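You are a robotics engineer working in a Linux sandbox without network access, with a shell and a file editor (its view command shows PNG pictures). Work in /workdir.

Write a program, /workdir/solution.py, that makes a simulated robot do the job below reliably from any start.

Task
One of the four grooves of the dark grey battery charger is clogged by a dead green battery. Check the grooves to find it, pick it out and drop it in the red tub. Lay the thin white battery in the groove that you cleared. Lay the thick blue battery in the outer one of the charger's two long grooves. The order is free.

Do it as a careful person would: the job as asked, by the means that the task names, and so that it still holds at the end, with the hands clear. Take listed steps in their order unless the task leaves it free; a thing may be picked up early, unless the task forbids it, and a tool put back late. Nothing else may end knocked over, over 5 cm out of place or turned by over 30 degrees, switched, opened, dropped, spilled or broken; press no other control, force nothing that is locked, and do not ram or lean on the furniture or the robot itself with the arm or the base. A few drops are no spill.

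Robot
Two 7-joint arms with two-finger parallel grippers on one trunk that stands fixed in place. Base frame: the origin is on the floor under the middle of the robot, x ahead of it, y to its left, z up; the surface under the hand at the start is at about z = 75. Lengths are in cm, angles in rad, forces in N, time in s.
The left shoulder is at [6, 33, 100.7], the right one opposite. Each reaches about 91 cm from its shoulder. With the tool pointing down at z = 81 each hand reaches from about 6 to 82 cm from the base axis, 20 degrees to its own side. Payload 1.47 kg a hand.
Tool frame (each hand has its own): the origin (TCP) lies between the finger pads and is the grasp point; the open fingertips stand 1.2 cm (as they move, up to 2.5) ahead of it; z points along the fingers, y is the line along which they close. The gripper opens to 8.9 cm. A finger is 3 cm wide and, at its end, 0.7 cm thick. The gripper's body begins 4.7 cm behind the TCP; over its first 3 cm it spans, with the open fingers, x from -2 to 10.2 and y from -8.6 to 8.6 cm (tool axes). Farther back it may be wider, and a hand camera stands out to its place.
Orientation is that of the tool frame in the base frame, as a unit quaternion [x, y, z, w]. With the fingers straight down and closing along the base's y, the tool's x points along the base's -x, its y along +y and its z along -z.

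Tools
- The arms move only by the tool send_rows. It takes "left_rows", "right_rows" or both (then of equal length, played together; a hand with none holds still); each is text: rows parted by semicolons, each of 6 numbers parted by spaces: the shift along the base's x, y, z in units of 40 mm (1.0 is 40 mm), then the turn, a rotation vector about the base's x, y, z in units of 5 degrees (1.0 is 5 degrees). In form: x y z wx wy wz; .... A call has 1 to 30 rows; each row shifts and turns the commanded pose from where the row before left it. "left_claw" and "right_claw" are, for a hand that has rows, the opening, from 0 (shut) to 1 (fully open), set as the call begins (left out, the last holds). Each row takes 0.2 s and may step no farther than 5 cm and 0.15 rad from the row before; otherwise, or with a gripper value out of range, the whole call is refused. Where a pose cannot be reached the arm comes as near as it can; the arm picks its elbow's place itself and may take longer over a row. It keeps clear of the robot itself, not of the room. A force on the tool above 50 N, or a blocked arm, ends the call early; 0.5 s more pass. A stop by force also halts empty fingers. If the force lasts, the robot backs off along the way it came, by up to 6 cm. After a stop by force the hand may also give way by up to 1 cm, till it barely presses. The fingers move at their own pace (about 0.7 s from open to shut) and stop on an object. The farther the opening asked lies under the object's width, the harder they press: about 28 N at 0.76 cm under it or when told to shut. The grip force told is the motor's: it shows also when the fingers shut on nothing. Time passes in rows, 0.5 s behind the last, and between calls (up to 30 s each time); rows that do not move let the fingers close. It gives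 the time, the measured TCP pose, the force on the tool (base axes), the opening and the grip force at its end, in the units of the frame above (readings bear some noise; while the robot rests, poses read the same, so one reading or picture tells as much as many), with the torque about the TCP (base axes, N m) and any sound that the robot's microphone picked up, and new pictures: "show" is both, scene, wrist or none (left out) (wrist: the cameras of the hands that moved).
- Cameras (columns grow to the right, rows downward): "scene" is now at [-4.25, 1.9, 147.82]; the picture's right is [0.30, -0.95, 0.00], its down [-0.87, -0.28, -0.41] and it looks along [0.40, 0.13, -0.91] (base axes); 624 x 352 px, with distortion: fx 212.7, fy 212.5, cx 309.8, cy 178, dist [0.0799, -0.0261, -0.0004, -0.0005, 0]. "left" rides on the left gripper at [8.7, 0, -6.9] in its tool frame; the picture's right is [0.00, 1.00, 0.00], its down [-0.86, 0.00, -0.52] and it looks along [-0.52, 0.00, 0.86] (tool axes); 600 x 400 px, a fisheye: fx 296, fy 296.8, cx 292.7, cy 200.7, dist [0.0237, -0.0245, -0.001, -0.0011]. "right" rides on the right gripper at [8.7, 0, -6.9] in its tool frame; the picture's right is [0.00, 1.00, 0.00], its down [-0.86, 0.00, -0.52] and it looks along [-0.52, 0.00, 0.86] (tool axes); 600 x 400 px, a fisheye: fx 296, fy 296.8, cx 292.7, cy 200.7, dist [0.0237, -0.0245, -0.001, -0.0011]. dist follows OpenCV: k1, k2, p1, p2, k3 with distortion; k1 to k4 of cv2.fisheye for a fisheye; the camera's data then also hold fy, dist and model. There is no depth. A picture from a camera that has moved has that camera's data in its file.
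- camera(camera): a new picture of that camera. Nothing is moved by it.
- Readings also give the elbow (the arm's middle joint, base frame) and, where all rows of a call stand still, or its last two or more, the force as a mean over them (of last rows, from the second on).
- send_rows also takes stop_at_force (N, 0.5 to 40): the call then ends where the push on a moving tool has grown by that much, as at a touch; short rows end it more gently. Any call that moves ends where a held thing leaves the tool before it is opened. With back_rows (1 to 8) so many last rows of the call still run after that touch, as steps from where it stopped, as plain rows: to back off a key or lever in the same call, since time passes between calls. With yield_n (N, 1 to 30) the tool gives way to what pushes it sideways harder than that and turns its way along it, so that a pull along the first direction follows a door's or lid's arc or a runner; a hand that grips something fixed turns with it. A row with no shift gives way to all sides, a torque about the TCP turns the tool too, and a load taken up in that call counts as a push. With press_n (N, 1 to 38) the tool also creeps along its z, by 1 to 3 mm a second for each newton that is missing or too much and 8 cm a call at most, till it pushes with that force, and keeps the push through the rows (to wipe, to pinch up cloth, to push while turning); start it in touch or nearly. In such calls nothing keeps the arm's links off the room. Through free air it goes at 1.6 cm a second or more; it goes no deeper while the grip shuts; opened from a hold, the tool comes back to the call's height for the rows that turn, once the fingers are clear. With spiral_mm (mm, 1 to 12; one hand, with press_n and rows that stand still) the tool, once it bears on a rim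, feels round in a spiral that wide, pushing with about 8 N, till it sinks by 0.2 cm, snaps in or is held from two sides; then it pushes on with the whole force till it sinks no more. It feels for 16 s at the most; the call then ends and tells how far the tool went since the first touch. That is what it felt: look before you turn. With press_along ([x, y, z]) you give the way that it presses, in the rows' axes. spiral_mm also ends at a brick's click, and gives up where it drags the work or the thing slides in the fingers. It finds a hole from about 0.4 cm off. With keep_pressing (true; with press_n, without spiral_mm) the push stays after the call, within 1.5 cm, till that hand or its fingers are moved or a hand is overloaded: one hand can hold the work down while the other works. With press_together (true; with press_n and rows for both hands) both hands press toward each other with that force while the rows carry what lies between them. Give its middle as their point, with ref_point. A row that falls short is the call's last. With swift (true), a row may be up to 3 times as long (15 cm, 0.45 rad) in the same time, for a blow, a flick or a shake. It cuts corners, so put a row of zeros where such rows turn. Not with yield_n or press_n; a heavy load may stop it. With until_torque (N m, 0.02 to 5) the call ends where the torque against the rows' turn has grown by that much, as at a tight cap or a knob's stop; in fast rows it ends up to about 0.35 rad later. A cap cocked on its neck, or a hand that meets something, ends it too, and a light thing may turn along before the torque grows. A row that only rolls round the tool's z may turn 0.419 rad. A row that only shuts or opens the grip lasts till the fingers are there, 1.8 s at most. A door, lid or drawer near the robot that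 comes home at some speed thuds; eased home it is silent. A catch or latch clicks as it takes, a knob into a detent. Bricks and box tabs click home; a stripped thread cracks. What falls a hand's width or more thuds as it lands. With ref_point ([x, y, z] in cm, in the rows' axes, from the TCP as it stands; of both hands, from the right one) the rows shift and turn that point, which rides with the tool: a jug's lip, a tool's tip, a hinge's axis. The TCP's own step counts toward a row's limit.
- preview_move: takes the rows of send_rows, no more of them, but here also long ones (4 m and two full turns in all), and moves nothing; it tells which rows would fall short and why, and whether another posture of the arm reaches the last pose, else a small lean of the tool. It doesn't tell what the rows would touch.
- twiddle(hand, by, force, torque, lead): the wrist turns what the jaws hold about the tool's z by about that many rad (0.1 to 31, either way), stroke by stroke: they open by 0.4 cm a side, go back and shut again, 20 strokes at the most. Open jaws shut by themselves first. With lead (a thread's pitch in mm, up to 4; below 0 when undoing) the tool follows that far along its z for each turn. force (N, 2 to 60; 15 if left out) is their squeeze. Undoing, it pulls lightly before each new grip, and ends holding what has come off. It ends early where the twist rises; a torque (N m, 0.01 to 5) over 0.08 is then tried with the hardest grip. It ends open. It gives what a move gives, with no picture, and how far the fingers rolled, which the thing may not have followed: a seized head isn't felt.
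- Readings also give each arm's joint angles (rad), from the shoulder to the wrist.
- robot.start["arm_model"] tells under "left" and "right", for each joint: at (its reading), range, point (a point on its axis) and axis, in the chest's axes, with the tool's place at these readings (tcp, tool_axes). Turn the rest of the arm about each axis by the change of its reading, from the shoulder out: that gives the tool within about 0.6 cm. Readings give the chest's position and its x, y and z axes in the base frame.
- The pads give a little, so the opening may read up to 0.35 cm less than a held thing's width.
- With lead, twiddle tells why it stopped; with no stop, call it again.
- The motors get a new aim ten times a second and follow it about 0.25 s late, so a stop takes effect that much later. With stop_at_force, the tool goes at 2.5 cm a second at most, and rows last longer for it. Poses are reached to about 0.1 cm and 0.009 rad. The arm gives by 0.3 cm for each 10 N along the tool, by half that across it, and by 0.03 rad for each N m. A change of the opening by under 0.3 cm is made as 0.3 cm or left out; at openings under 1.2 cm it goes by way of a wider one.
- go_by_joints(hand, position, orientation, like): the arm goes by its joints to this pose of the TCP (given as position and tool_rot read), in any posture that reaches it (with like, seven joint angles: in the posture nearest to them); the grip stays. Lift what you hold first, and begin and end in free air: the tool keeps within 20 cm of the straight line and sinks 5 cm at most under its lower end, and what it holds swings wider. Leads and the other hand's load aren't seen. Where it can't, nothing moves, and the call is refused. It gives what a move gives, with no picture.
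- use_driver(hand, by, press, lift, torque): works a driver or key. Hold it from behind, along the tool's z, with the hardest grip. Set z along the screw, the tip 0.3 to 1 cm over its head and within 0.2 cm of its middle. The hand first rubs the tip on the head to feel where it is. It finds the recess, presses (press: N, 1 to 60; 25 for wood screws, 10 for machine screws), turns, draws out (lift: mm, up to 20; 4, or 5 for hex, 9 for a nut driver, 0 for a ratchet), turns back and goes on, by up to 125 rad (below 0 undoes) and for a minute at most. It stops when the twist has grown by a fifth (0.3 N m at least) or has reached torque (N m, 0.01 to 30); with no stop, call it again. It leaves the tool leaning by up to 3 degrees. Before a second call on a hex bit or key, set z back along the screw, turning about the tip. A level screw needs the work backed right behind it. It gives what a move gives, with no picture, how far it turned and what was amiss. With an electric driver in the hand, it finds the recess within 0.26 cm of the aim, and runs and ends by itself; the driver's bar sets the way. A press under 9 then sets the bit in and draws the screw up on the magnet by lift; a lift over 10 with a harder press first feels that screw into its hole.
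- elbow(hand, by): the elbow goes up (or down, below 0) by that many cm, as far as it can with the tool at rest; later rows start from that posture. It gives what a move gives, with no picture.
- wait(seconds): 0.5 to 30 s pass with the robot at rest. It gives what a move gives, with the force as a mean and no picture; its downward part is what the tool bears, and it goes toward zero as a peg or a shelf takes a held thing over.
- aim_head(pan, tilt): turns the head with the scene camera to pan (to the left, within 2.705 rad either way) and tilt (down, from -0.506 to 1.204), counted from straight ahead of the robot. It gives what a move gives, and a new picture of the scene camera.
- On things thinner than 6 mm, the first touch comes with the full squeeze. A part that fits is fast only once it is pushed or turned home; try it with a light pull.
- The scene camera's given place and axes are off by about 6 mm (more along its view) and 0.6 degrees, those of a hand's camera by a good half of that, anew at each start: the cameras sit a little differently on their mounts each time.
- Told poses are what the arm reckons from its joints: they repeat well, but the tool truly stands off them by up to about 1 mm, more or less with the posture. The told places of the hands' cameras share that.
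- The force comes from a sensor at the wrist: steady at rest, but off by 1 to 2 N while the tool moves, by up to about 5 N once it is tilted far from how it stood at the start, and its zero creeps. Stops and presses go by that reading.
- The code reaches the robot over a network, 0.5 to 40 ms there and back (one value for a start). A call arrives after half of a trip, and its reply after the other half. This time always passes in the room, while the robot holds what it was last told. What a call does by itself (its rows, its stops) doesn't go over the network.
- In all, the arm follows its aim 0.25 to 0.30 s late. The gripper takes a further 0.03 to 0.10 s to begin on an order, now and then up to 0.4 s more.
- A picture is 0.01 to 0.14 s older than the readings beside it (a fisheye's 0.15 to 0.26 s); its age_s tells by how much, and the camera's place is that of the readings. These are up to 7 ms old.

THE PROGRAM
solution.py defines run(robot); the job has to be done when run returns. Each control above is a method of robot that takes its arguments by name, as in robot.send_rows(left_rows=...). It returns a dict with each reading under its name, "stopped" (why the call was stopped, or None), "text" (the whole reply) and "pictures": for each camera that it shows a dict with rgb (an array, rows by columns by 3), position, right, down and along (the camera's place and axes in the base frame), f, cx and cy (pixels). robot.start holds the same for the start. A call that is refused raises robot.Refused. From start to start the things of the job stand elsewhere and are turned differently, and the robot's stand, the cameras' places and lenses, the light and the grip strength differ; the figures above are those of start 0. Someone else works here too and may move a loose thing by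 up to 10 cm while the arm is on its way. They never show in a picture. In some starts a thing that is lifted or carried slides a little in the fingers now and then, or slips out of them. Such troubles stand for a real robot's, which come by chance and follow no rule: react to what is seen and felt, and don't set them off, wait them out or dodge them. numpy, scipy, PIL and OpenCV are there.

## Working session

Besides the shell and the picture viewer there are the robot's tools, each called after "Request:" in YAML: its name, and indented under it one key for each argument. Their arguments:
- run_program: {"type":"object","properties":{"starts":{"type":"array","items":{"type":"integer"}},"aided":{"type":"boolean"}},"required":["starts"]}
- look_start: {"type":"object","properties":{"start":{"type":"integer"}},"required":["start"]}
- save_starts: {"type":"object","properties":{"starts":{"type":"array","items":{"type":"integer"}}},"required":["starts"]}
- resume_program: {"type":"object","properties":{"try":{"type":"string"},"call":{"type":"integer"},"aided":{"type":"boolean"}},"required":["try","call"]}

Start 0 reads:
clock: 0.0
left_position: [44.26, 13.34, 103.33]
left_tool_rot: [0.0, 1.0, 0.001, -0.001]
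left_ft_force: [0.0, 0.0, 0.0]
left_torque: [0.0, 0.0, 0.0]
left_grip_width: 8.87
left_gripper_force: 0.1
left_joint angles: [0.915, -0.178, -0.405, 2.025, -0.073, 1.283, -2.606]
left_elbow: [7.41, 34.59, 130.4]
right_position: [42.91, -17.3, 107.33]
right_tool_rot: [0.0, 1.0, -0.001, 0.001]
right_ft_force: [0.0, 0.0, 0.0]
right_torque: [0.0, 0.0, 0.0]
right_grip_width: 8.87
right_gripper_force: 0.0
right_joint angles: [1.464, -0.445, -0.85, 1.997, -0.333, 1.456, -2.438]
right_elbow: [8.9, -42.89, 128.62]
chest position: [0.01, 0.01, 100.72]
chest axes: [[1.0, -0.0002, 0.0], [0.0002, 1.0, 0.0], [0.0, 0.0, 1.0]]
head pan, tilt: [0.309, 1.143]
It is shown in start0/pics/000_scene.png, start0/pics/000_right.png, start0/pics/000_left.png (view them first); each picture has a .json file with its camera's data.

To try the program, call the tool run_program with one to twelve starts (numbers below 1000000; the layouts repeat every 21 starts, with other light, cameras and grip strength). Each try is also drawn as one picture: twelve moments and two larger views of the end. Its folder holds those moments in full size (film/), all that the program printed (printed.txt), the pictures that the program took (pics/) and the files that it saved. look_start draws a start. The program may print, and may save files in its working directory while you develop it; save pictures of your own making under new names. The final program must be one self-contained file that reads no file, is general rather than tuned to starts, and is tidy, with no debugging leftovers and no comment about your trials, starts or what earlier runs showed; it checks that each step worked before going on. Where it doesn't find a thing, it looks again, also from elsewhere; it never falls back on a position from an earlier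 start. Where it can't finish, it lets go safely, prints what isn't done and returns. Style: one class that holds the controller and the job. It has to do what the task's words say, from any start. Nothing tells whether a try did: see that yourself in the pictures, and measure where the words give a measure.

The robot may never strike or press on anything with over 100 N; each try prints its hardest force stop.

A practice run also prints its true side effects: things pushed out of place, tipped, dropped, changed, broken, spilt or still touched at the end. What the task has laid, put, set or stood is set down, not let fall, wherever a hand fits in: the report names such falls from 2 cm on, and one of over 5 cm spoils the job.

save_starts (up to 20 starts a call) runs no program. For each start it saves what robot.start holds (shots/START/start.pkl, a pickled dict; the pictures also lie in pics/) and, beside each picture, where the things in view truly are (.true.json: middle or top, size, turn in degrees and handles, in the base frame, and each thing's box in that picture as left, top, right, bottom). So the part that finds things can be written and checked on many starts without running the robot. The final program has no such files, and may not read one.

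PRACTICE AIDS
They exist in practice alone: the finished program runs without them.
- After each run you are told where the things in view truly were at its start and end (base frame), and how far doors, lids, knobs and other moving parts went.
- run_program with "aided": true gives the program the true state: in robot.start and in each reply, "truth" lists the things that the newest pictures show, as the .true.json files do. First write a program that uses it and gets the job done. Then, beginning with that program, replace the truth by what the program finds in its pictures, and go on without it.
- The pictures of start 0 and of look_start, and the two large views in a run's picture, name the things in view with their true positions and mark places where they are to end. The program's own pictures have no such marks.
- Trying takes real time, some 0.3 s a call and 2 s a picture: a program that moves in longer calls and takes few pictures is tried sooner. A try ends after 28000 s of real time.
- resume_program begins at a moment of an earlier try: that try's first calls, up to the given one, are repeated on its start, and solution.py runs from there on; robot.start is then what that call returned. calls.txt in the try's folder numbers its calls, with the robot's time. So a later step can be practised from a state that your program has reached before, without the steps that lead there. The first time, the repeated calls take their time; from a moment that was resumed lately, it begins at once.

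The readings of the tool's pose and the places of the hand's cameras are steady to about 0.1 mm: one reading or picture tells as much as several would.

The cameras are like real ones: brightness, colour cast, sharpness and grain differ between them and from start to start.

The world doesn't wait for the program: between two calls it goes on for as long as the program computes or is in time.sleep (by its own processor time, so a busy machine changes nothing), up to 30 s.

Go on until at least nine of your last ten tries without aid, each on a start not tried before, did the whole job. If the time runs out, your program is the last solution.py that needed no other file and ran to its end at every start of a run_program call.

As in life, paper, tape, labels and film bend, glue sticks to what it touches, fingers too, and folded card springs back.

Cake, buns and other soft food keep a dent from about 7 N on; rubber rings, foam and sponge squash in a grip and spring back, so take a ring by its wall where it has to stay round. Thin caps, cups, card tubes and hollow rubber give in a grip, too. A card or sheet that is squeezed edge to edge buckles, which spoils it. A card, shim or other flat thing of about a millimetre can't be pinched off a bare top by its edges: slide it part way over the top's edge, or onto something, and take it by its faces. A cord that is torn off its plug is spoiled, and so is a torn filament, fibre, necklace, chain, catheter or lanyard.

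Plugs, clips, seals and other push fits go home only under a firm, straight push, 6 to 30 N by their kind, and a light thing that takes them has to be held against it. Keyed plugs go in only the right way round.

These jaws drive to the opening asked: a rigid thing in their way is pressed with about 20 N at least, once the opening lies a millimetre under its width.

```bash
cd /workdir; ls -laR . | head -50; cat start0/pics/*.json; nproc; free -g; python3 -c "import cv2, numpy, scipy; print(cv2.__version__, numpy.__version__, scipy.__version__)"; python3 --version
```

```text
.:
total 16
drwxr-xr-x  4 agent agent 4096 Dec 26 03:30 .
drwxr-xr-x 22 root  root  4096 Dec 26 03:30 ..
drwxr-xr-x  2 agent agent 4096 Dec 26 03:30 pics
drwxr-xr-x  3 agent agent 4096 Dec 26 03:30 start0

./pics:
total 8
drwxr-xr-x 2 agent agent 4096 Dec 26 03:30 .
drwxr-xr-x 4 agent agent 4096 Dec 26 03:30 ..

./start0:
total 12
drwxr-xr-x 3 agent agent 4096 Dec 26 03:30 .
drwxr-xr-x 4 agent agent 4096 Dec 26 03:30 ..
drwxr-xr-x 2 agent agent 4096 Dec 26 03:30 pics

./start0/pics:
total 912
drwxr-xr-x 2 agent agent   4096 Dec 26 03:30 .
drwxr-xr-x 3 agent agent   4096 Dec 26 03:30 ..
-rw-r--r-- 1 agent agent    267 Jan  1  1970 000_left.json
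-rw-r--r-- 1 agent agent 315091 Jan  1  1970 000_left.png
-rw-r--r-- 1 agent agent    272 Jan  1  1970 000_right.json
-rw-r--r-- 1 agent agent 287294 Jan  1  1970 000_right.png
-rw-r--r-- 1 agent agent    271 Jan  1  1970 000_scene.json
-rw-r--r-- 1 agent agent 303746 Jan  1  1970 000_scene.png
{"position": [35.72, 13.3, 110.24], "right": [0.0002, 1.0, 0.0017], "down": [0.8572, -0.0011, 0.515], "along": [0.515, 0.0013, -0.8572], "f": 296.0, "cx": 292.7, "cy": 200.7, "fy": 296.8, "dist": [0.0237, -0.0245, -0.001, -0.0011], "model": "fisheye", "age_s": 0.163}{"position": [34.29, -17.22, 114.32], "right": [-0.0013, 1.0, -0.001], "down": [0.8556, 0.0017, 0.5177], "along": [0.5177, -0.0002, -0.8556], "f": 296.0, "cx": 292.7, "cy": 200.7, "fy": 296.8, "dist": [0.0237, -0.0245, -0.001, -0.0011], "model": "fisheye", "age_s": 0.244}{"position": [-4.25, 1.9, 147.82], "right": [0.3039, -0.9527, 0.0], "down": [-0.8669, -0.2766, -0.4147], "along": [0.3951, 0.126, -0.91], "f": 212.7, "cx": 309.8, "cy": 178.0, "fy": 212.5, "dist": [0.0799, -0.0261, -0.0004, -0.0005, 0], "model": "radial", "age_s": 0.046}2
               total        used        free      shared  buff/cache   available
Mem:               3           0           3           0           0           3
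Swap:              0           0           0
4.12.0 2.3.5 1.16.1
Python 3.13.15
```

View /workdir/start0/pics/000_scene.png

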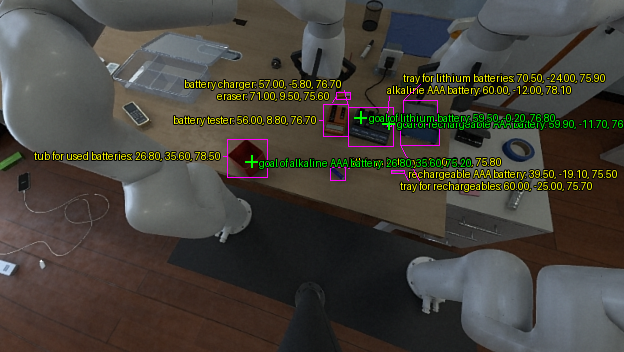

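View /workdir/start0/pics/000_left.png

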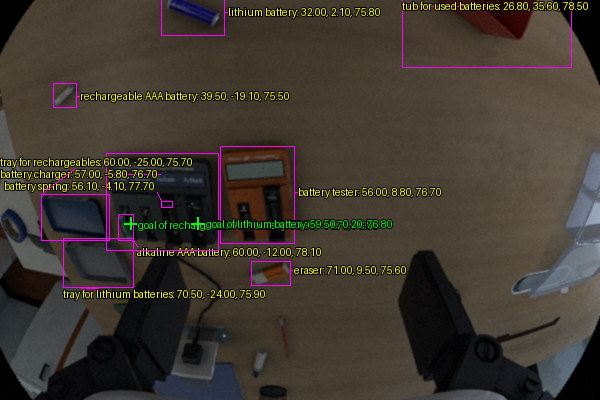

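View /workdir/start0/pics/000_right.png

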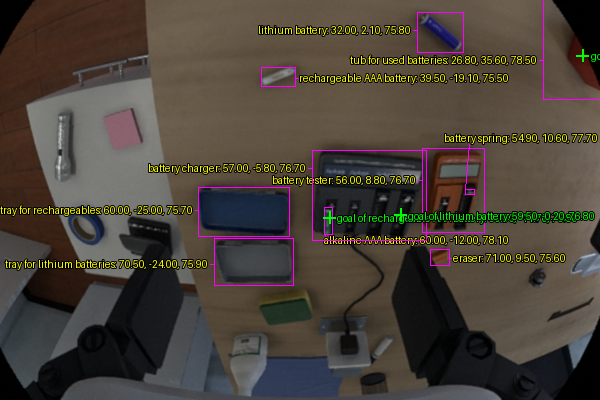

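Request:
save_starts:
  starts: [0,1,2,3,4,5,6,7,8,9,10,11,12,13,14,15,16,17,18,19]

```text
shots/0: start.pkl, pics/000_scene.true.json, pics/000_right.true.json, pics/000_left.true.json
shots/1: start.pkl, pics/000_scene.true.json, pics/000_right.true.json, pics/000_left.true.json
shots/2: start.pkl, pics/000_scene.true.json, pics/000_right.true.json, pics/000_left.true.json
shots/3: start.pkl, pics/000_scene.true.json, pics/000_right.true.json, pics/000_left.true.json
shots/4: start.pkl, pics/000_scene.true.json, pics/000_right.true.json, pics/000_left.true.json
shots/5: start.pkl, pics/000_scene.true.json, pics/000_right.true.json, pics/000_left.true.json
shots/6: start.pkl, pics/000_scene.true.json, pics/000_right.true.json, pics/000_left.true.json
shots/7: start.pkl, pics/000_scene.true.json, pics/000_right.true.json, pics/000_left.true.json
shots/8: start.pkl, pics/000_scene.true.json, pics/000_right.true.json, pics/000_left.true.json
shots/9: start.pkl, pics/000_scene.true.json, pics/000_right.true.json, pics/000_left.true.json
shots/10: start.pkl, pics/000_scene.true.json, pics/000_right.true.json, pics/000_left.true.json
shots/11: start.pkl, pics/000_scene.true.json, pics/000_right.true.json, pics/000_left.true.json
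shots/12: start.pkl, pics/000_scene.true.json, pics/000_right.true.json, pics/000_left.true.json
shots/13: start.pkl, pics/000_scene.true.json, pics/000_right.true.json, pics/000_left.true.json
shots/14: start.pkl, pics/000_scene.true.json, pics/000_right.true.json, pics/000_left.true.json
shots/15: start.pkl, pics/000_scene.true.json, pics/000_right.true.json, pics/000_left.true.json
shots/16: start.pkl, pics/000_scene.true.json, pics/000_right.true.json, pics/000_left.true.json
shots/17: start.pkl, pics/000_scene.true.json, pics/000_right.true.json, pics/000_left.true.json
shots/18: start.pkl, pics/000_scene.true.json, pics/000_right.true.json, pics/000_left.true.json
shots/19: start.pkl, pics/000_scene.true.json, pics/000_right.true.json, pics/000_left.true.json
```

```bash
cd /workdir; ls -R shots/0; for c in scene right left; do echo; echo $c; cat shots/0/pics/000_$c.true.json; done; python3 -c "
import pickle
d=pickle.load(open('shots/0/start.pkl','rb'))
for k,v in d.items():
    if k=='pictures':
        for c,p in v.items():
            print(c,{a:(b if a!='rgb' else b.shape) for a,b in p.items()})
    else: print(k,':',v)
"
```

```text
shots/0:
pics
start.pkl

shots/0/pics:
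000_left.json
000_left.png
000_left.true.json
000_right.json
000_right.png
000_right.true.json
000_scene.json
000_scene.png
000_scene.true.json

scene
{"time_s": 0.0, "things": [{"name": "alkaline AAA battery", "centre": [60.0, -12.0, 78.1], "size": [4.4, 1.0, 1.0], "yaw": 2.0, "tilt": 2, "foot_top_z": [77.5, 78.7], "box": [387, 116, 391, 126]}, {"name": "tub for used batteries", "top": [26.8, 35.6, 75.2], "size": [8.7, 8.7], "yaw": 158.0}, {"name": "rechargeable AAA battery", "centre": [39.5, -19.1, 75.5], "size": [4.4, 1.0, 1.0], "yaw": 112.0, "tilt": 0, "foot_top_z": [75.0, 76.0], "box": [391, 170, 404, 173]}, {"name": "charger's right small bay", "top": [59.9, -11.7, 76.8], "size": [1.3, 4.6], "yaw": -93.0}, {"name": "lithium battery", "centre": [32.0, 2.1, 75.8], "size": [6.5, 1.6, 1.6], "yaw": -119.0, "tilt": 0, "foot_top_z": [75.0, 76.6], "box": [330, 167, 345, 180]}, {"name": "charger's left big bay", "top": [59.5, -0.2, 76.8], "size": [1.9, 6.7], "yaw": -93.0}, {"name": "battery spring", "centre": [54.9, 10.6, 77.7], "moves": "slides", "axis": [-1.0, -0.07, 0.0], "now": -0.0, "shut_open": [0.0, 0.3]}, {"name": "battery tester", "centre": [56.0, 8.8, 76.7], "size": [8.5, 13.5, 3.4], "yaw": -86.0, "tilt": 0, "foot_top_z": [75.0, 78.4], "box": [323, 104, 348, 136]}, {"name": "battery spring", "centre": [56.1, -4.1, 77.7], "moves": "slides", "axis": [-1.0, 0.05, 0.0], "now": -0.0, "shut_open": [0.0, 0.3]}, {"name": "battery charger", "centre": [57.0, -5.8, 76.7], "size": [16.0, 13.5, 3.4], "yaw": -93.0, "tilt": 0, "foot_top_z": [75.0, 78.4], "box": [348, 107, 393, 146]}, {"name": "tray for rechargeables", "centre": [60.0, -25.0, 75.7], "size": [14.0, 7.5, 1.4], "yaw": -94.0, "tilt": 0, "foot_top_z": [75.0, 76.4], "box": [400, 120, 439, 145]}, {"name": "tub for used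 batteries", "centre": [26.8, 35.6, 78.5], "size": [9.5, 9.5, 7.0], "yaw": 158.0, "tilt": 0, "foot_top_z": [75.0, 82.0], "box": [227, 139, 267, 177]}, {"name": "eraser", "centre": [71.0, 9.5, 75.6], "size": [6.2, 2.2, 1.2], "yaw": -65.0, "tilt": 0, "foot_top_z": [75.0, 76.2], "box": [336, 92, 350, 99]}, {"name": "tray for lithium batteries", "centre": [70.5, -24.0, 75.9], "size": [13.0, 9.0, 1.8], "yaw": -87.0, "tilt": 0, "foot_top_z": [75.0, 76.8], "box": [403, 100, 437, 124]}]}
right
{"time_s": 0.0, "things": [{"name": "alkaline AAA battery", "centre": [60.0, -12.0, 78.1], "size": [4.4, 1.0, 1.0], "yaw": 2.0, "tilt": 2, "foot_top_z": [77.5, 78.7], "box": [324, 207, 332, 234]}, {"name": "tub for used batteries", "top": [26.8, 35.6, 75.2], "size": [8.7, 8.7], "yaw": 158.0}, {"name": "rechargeable AAA battery", "centre": [39.5, -19.1, 75.5], "size": [4.4, 1.0, 1.0], "yaw": 112.0, "tilt": 0, "foot_top_z": [75.0, 76.0], "box": [261, 67, 295, 86]}, {"name": "charger's right small bay", "top": [59.9, -11.7, 76.8], "size": [1.3, 4.6], "yaw": -93.0}, {"name": "lithium battery", "centre": [32.0, 2.1, 75.8], "size": [6.5, 1.6, 1.6], "yaw": -119.0, "tilt": 0, "foot_top_z": [75.0, 76.6], "box": [417, 12, 463, 52]}, {"name": "charger's left big bay", "top": [59.5, -0.2, 76.8], "size": [1.9, 6.7], "yaw": -93.0}, {"name": "battery spring", "centre": [54.9, 10.6, 77.7], "moves": "slides", "axis": [-1.0, -0.07, 0.0], "now": -0.0, "shut_open": [0.0, 0.3], "box": [465, 189, 474, 194]}, {"name": "battery tester", "centre": [56.0, 8.8, 76.7], "size": [8.5, 13.5, 3.4], "yaw": -86.0, "tilt": 0, "foot_top_z": [75.0, 78.4], "box": [422, 148, 484, 232]}, {"name": "battery spring", "centre": [56.1, -4.1, 77.7], "moves": "slides", "axis": [-1.0, 0.05, 0.0], "now": -0.0, "shut_open": [0.0, 0.3]}, {"name":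 "battery charger", "centre": [57.0, -5.8, 76.7], "size": [16.0, 13.5, 3.4], "yaw": -93.0, "tilt": 0, "foot_top_z": [75.0, 78.4], "box": [312, 150, 426, 240]}, {"name": "tray for rechargeables", "centre": [60.0, -25.0, 75.7], "size": [14.0, 7.5, 1.4], "yaw": -94.0, "tilt": 0, "foot_top_z": [75.0, 76.4], "box": [198, 187, 289, 236]}, {"name": "tub for used batteries", "centre": [26.8, 35.6, 78.5], "size": [9.5, 9.5, 7.0], "yaw": 158.0, "tilt": 0, "foot_top_z": [75.0, 82.0], "box": [543, -6, 612, 99]}, {"name": "eraser", "centre": [71.0, 9.5, 75.6], "size": [6.2, 2.2, 1.2], "yaw": -65.0, "tilt": 0, "foot_top_z": [75.0, 76.2], "box": [430, 249, 449, 265]}, {"name": "tray for lithium batteries", "centre": [70.5, -24.0, 75.9], "size": [13.0, 9.0, 1.8], "yaw": -87.0, "tilt": 0, "foot_top_z": [75.0, 76.8], "box": [214, 238, 293, 285]}]}
left
{"time_s": 0.0, "things": [{"name": "alkaline AAA battery", "centre": [60.0, -12.0, 78.1], "size": [4.4, 1.0, 1.0], "yaw": 2.0, "tilt": 2, "foot_top_z": [77.5, 78.7], "box": [118, 214, 133, 240]}, {"name": "tub for used batteries", "top": [26.8, 35.6, 75.2], "size": [8.7, 8.7], "yaw": 158.0}, {"name": "rechargeable AAA battery", "centre": [39.5, -19.1, 75.5], "size": [4.4, 1.0, 1.0], "yaw": 112.0, "tilt": 0, "foot_top_z": [75.0, 76.0], "box": [53, 83, 76, 107]}, {"name": "charger's right small bay", "top": [59.9, -11.7, 76.8], "size": [1.3, 4.6], "yaw": -93.0}, {"name": "lithium battery", "centre": [32.0, 2.1, 75.8], "size": [6.5, 1.6, 1.6], "yaw": -119.0, "tilt": 0, "foot_top_z": [75.0, 76.6], "box": [161, -11, 224, 35]}, {"name": "charger's left big bay", "top": [59.5, -0.2, 76.8], "size": [1.9, 6.7], "yaw": -93.0}, {"name": "battery spring", "centre": [54.9, 10.6, 77.7], "moves": "slides", "axis": [-1.0, -0.07, 0.0], "now": -0.0, "shut_open":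 [0.0, 0.3]}, {"name": "battery tester", "centre": [56.0, 8.8, 76.7], "size": [8.5, 13.5, 3.4], "yaw": -86.0, "tilt": 0, "foot_top_z": [75.0, 78.4], "box": [220, 146, 294, 243]}, {"name": "battery spring", "centre": [56.1, -4.1, 77.7], "moves": "slides", "axis": [-1.0, 0.05, 0.0], "now": -0.0, "shut_open": [0.0, 0.3], "box": [161, 201, 172, 207]}, {"name": "battery charger", "centre": [57.0, -5.8, 76.7], "size": [16.0, 13.5, 3.4], "yaw": -93.0, "tilt": 0, "foot_top_z": [75.0, 78.4], "box": [106, 153, 218, 250]}, {"name": "tray for rechargeables", "centre": [60.0, -25.0, 75.7], "size": [14.0, 7.5, 1.4], "yaw": -94.0, "tilt": 0, "foot_top_z": [75.0, 76.4], "box": [41, 194, 109, 240]}, {"name": "tub for used batteries", "centre": [26.8, 35.6, 78.5], "size": [9.5, 9.5, 7.0], "yaw": 158.0, "tilt": 0, "foot_top_z": [75.0, 82.0], "box": [402, -93, 571, 67]}, {"name": "eraser", "centre": [71.0, 9.5, 75.6], "size": [6.2, 2.2, 1.2], "yaw": -65.0, "tilt": 0, "foot_top_z": [75.0, 76.2], "box": [251, 261, 290, 285]}, {"name": "tray for lithium batteries", "centre": [70.5, -24.0, 75.9], "size": [13.0, 9.0, 1.8], "yaw": -87.0, "tilt": 0, "foot_top_z": [75.0, 76.8], "box": [63, 238, 133, 287]}]}stopped : None
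text : clock: 0.0
left_position: [44.26, 13.34, 103.33]
left_tool_rot: [0.0, 1.0, 0.001, -0.001]
left_ft_force: [0.0, 0.0, 0.0]
left_torque: [0.0, 0.0, 0.0]
left_grip_width: 8.87
left_gripper_force: 0.1
left_joint angles: [0.915, -0.178, -0.405, 2.025, -0.073, 1.283, -2.606]
left_elbow: [7.41, 34.59, 130.4]
right_position: [42.91, -17.3, 107.33]
right_tool_rot: [0.0, 1.0, -0.001, 0.001]
right_ft_force: [0.0, 0.0, 0.0]
right_torque: [0.0, 0.0, 0.0]
right_grip_width: 8.87
right_gripper_force: 0.0
right_joint angles: [1.464, -0.445, -0.85, 1.997, -0.333, 1.456, -2.438]
right_elbow: [8.9, -42.89, 128.62]
chest position: [0.01, 0.01, 100.72]
chest axes: [[1.0, -0.0002, 0.0], [0.0002, 1.0, 0.0], [0.0, 0.0, 1.0]]
head pan, tilt: [0.309, 1.143]
clock : 0.0
left_position : [44.26, 13.34, 103.33]
left_tool_rot : [0.0, 1.0, 0.001, -0.001]
left_ft_force : [0.0, 0.0, 0.0]
left_torque : [0.0, 0.0, 0.0]
left_grip_width : 8.87
left_gripper_force : 0.1
left_joint angles : [0.915, -0.178, -0.405, 2.025, -0.073, 1.283, -2.606]
left_elbow : [7.41, 34.59, 130.4]
right_position : [42.91, -17.3, 107.33]
right_tool_rot : [0.0, 1.0, -0.001, 0.001]
right_ft_force : [0.0, 0.0, 0.0]
right_torque : [0.0, 0.0, 0.0]
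right_grip_width : 8.87
right_gripper_force : 0.0
right_joint angles : [1.464, -0.445, -0.85, 1.997, -0.333, 1.456, -2.438]
right_elbow : [8.9, -42.89, 128.62]
chest position : [0.01, 0.01, 100.72]
chest axes : [[1.0, -0.0002, 0.0], [0.0002, 1.0, 0.0], [0.0, 0.0, 1.0]]
head pan, tilt : [0.309, 1.143]
scene {'position': array([ -4.25,   1.9 , 147.82]), 'right': array([ 0.3039, -0.9527,  0.    ]), 'down': array([-0.8669, -0.2766, -0.4147]), 'along': array([ 0.3951,  0.126 , -0.91  ]), 'f': 212.7, 'cx': 309.8, 'cy': 178.0, 'fy': 212.5, 'dist': array([ 0.0799, -0.0261, -0.0004, -0.0005,  0.    ]), 'model': 'radial', 'age_s': 0.046, 'rgb': (352, 624, 3)}
right {'position': array([ 34.29, -17.22, 114.32]), 'right': array([-0.0013,  1.    , -0.001 ]), 'down': array([0.8556, 0.0017, 0.5177]), 'along': array([ 5.177e-01, -2.000e-04, -8.556e-01]), 'f': 296.0, 'cx': 292.7, 'cy': 200.7, 'fy': 296.8, 'dist': array([ 0.0237, -0.0245, -0.001 , -0.0011]), 'model': 'fisheye', 'age_s': 0.244, 'rgb': (400, 600, 3)}
left {'position': array([ 35.72,  13.3 , 110.24]), 'right': array([2.0e-04, 1.0e+00, 1.7e-03]), 'down': array([ 0.8572, -0.0011,  0.515 ]), 'along': array([ 0.515 ,  0.0013, -0.8572]), 'f': 296.0, 'cx': 292.7, 'cy': 200.7, 'fy': 296.8, 'dist': array([ 0.0237, -0.0245, -0.001 , -0.0011]), 'model': 'fisheye', 'age_s': 0.163, 'rgb': (400, 600, 3)}
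arm_model : {'left': {'at': [0.91438, -0.17802, -0.40509, 2.02493, -0.07313, 1.28317, -2.60613], 'range': [[-3.05433, 3.05433], [-2.02458, 2.05949], [-3.05433, 3.05433], [-0.05236, 3.15905], [-3.05433, 3.05433], [-1.65806, 3.10669], [-3.05433, 3.05433]], 'point': [[6.0, 33.0, 0.0], [6.0, 33.0, 0.0], [2.83, 37.11, 28.84], [7.37, 34.61, 29.69], [37.78, 17.21, 27.32], [37.78, 17.21, 27.32], [44.3, 13.34, 17.6]], 'axis': [[0.0, 0.0, -1.0], [0.7922, 0.6103, 0.0], [0.1081, -0.1403, -0.9842], [0.4913, 0.8682, -0.0698], [-0.824, 0.4893, 0.2855], [0.5106, 0.8598, 0.0003], [0.0015, -0.0012, 1.0]], 'slides': [False, False, False, False, False, False, False], 'tcp': [44.28, 13.36, 2.63], 'tool_axes': [[-1.0, 0.0004, 0.0015], [0.0004, 1.0, 0.0012], [-0.0015, 0.0012, -1.0]]}, 'right': {'at': [1.46433, -0.44506, -0.8498, 1.99683, -0.33371, 1.45613, -2.43753], 'range': [[-3.05433, 3.05433], [-2.02458, 2.05949], [-3.05433, 3.05433], [-0.05236, 3.15905], [-3.05433, 3.05433], [-1.65806, 3.10669], [-3.05433, 3.05433]], 'point': [[6.0, -33.0, 0.0], [6.0, -33.0, 0.0], [4.66, -45.54, 26.45], [8.91, -42.85, 27.94], [37.1, -22.18, 31.31], [37.1, -22.18, 31.31], [42.91, -17.27, 21.61]], 'axis': [[0.0, 0.0, 1.0], [-0.9943, 0.1063, 0.0], [-0.0458, -0.428, 0.9026], [-0.5843, 0.7443, 0.3234], [0.7568, 0.6436, -0.1142], [-0.6481, 0.7616, -0.0022], [0.0016, -0.0015, -1.0]], 'slides': [False, False, False, False, False, False, False], 'tcp': [42.93, -17.3, 6.63], 'tool_axes': [[-1.0, -0.0009, -0.0016], [-0.0009, 1.0, -0.0015], [0.0016, -0.0015, -1.0]]}}
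```

Request:
save_starts:
  starts: [20,21,22,23,24,25,26,27,28,29,30,31,32,33,34,35,36,37,38,39]

```text
shots/20: start.pkl, pics/000_scene.true.json, pics/000_right.true.json, pics/000_left.true.json
shots/21: start.pkl, pics/000_scene.true.json, pics/000_right.true.json, pics/000_left.true.json
shots/22: start.pkl, pics/000_scene.true.json, pics/000_right.true.json, pics/000_left.true.json
shots/23: start.pkl, pics/000_scene.true.json, pics/000_right.true.json, pics/000_left.true.json
shots/24: start.pkl, pics/000_scene.true.json, pics/000_right.true.json, pics/000_left.true.json
shots/25: start.pkl, pics/000_scene.true.json, pics/000_right.true.json, pics/000_left.true.json
shots/26: start.pkl, pics/000_scene.true.json, pics/000_right.true.json, pics/000_left.true.json
shots/27: start.pkl, pics/000_scene.true.json, pics/000_right.true.json, pics/000_left.true.json
shots/28: start.pkl, pics/000_scene.true.json, pics/000_right.true.json, pics/000_left.true.json
shots/29: start.pkl, pics/000_scene.true.json, pics/000_right.true.json, pics/000_left.true.json
shots/30: start.pkl, pics/000_scene.true.json, pics/000_right.true.json, pics/000_left.true.json
shots/31: start.pkl, pics/000_scene.true.json, pics/000_right.true.json, pics/000_left.true.json
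shots/32: start.pkl, pics/000_scene.true.json, pics/000_right.true.json, pics/000_left.true.json
shots/33: start.pkl, pics/000_scene.true.json, pics/000_right.true.json, pics/000_left.true.json
shots/34: start.pkl, pics/000_scene.true.json, pics/000_right.true.json, pics/000_left.true.json
shots/35: start.pkl, pics/000_scene.true.json, pics/000_right.true.json, pics/000_left.true.json
shots/36: start.pkl, pics/000_scene.true.json, pics/000_right.true.json, pics/000_left.true.json
shots/37: start.pkl, pics/000_scene.true.json, pics/000_right.true.json, pics/000_left.true.json
shots/38: start.pkl, pics/000_scene.true.json, pics/000_right.true.json, pics/000_left.true.json
shots/39: start.pkl, pics/000_scene.true.json, pics/000_right.true.json, pics/000_left.true.json
```

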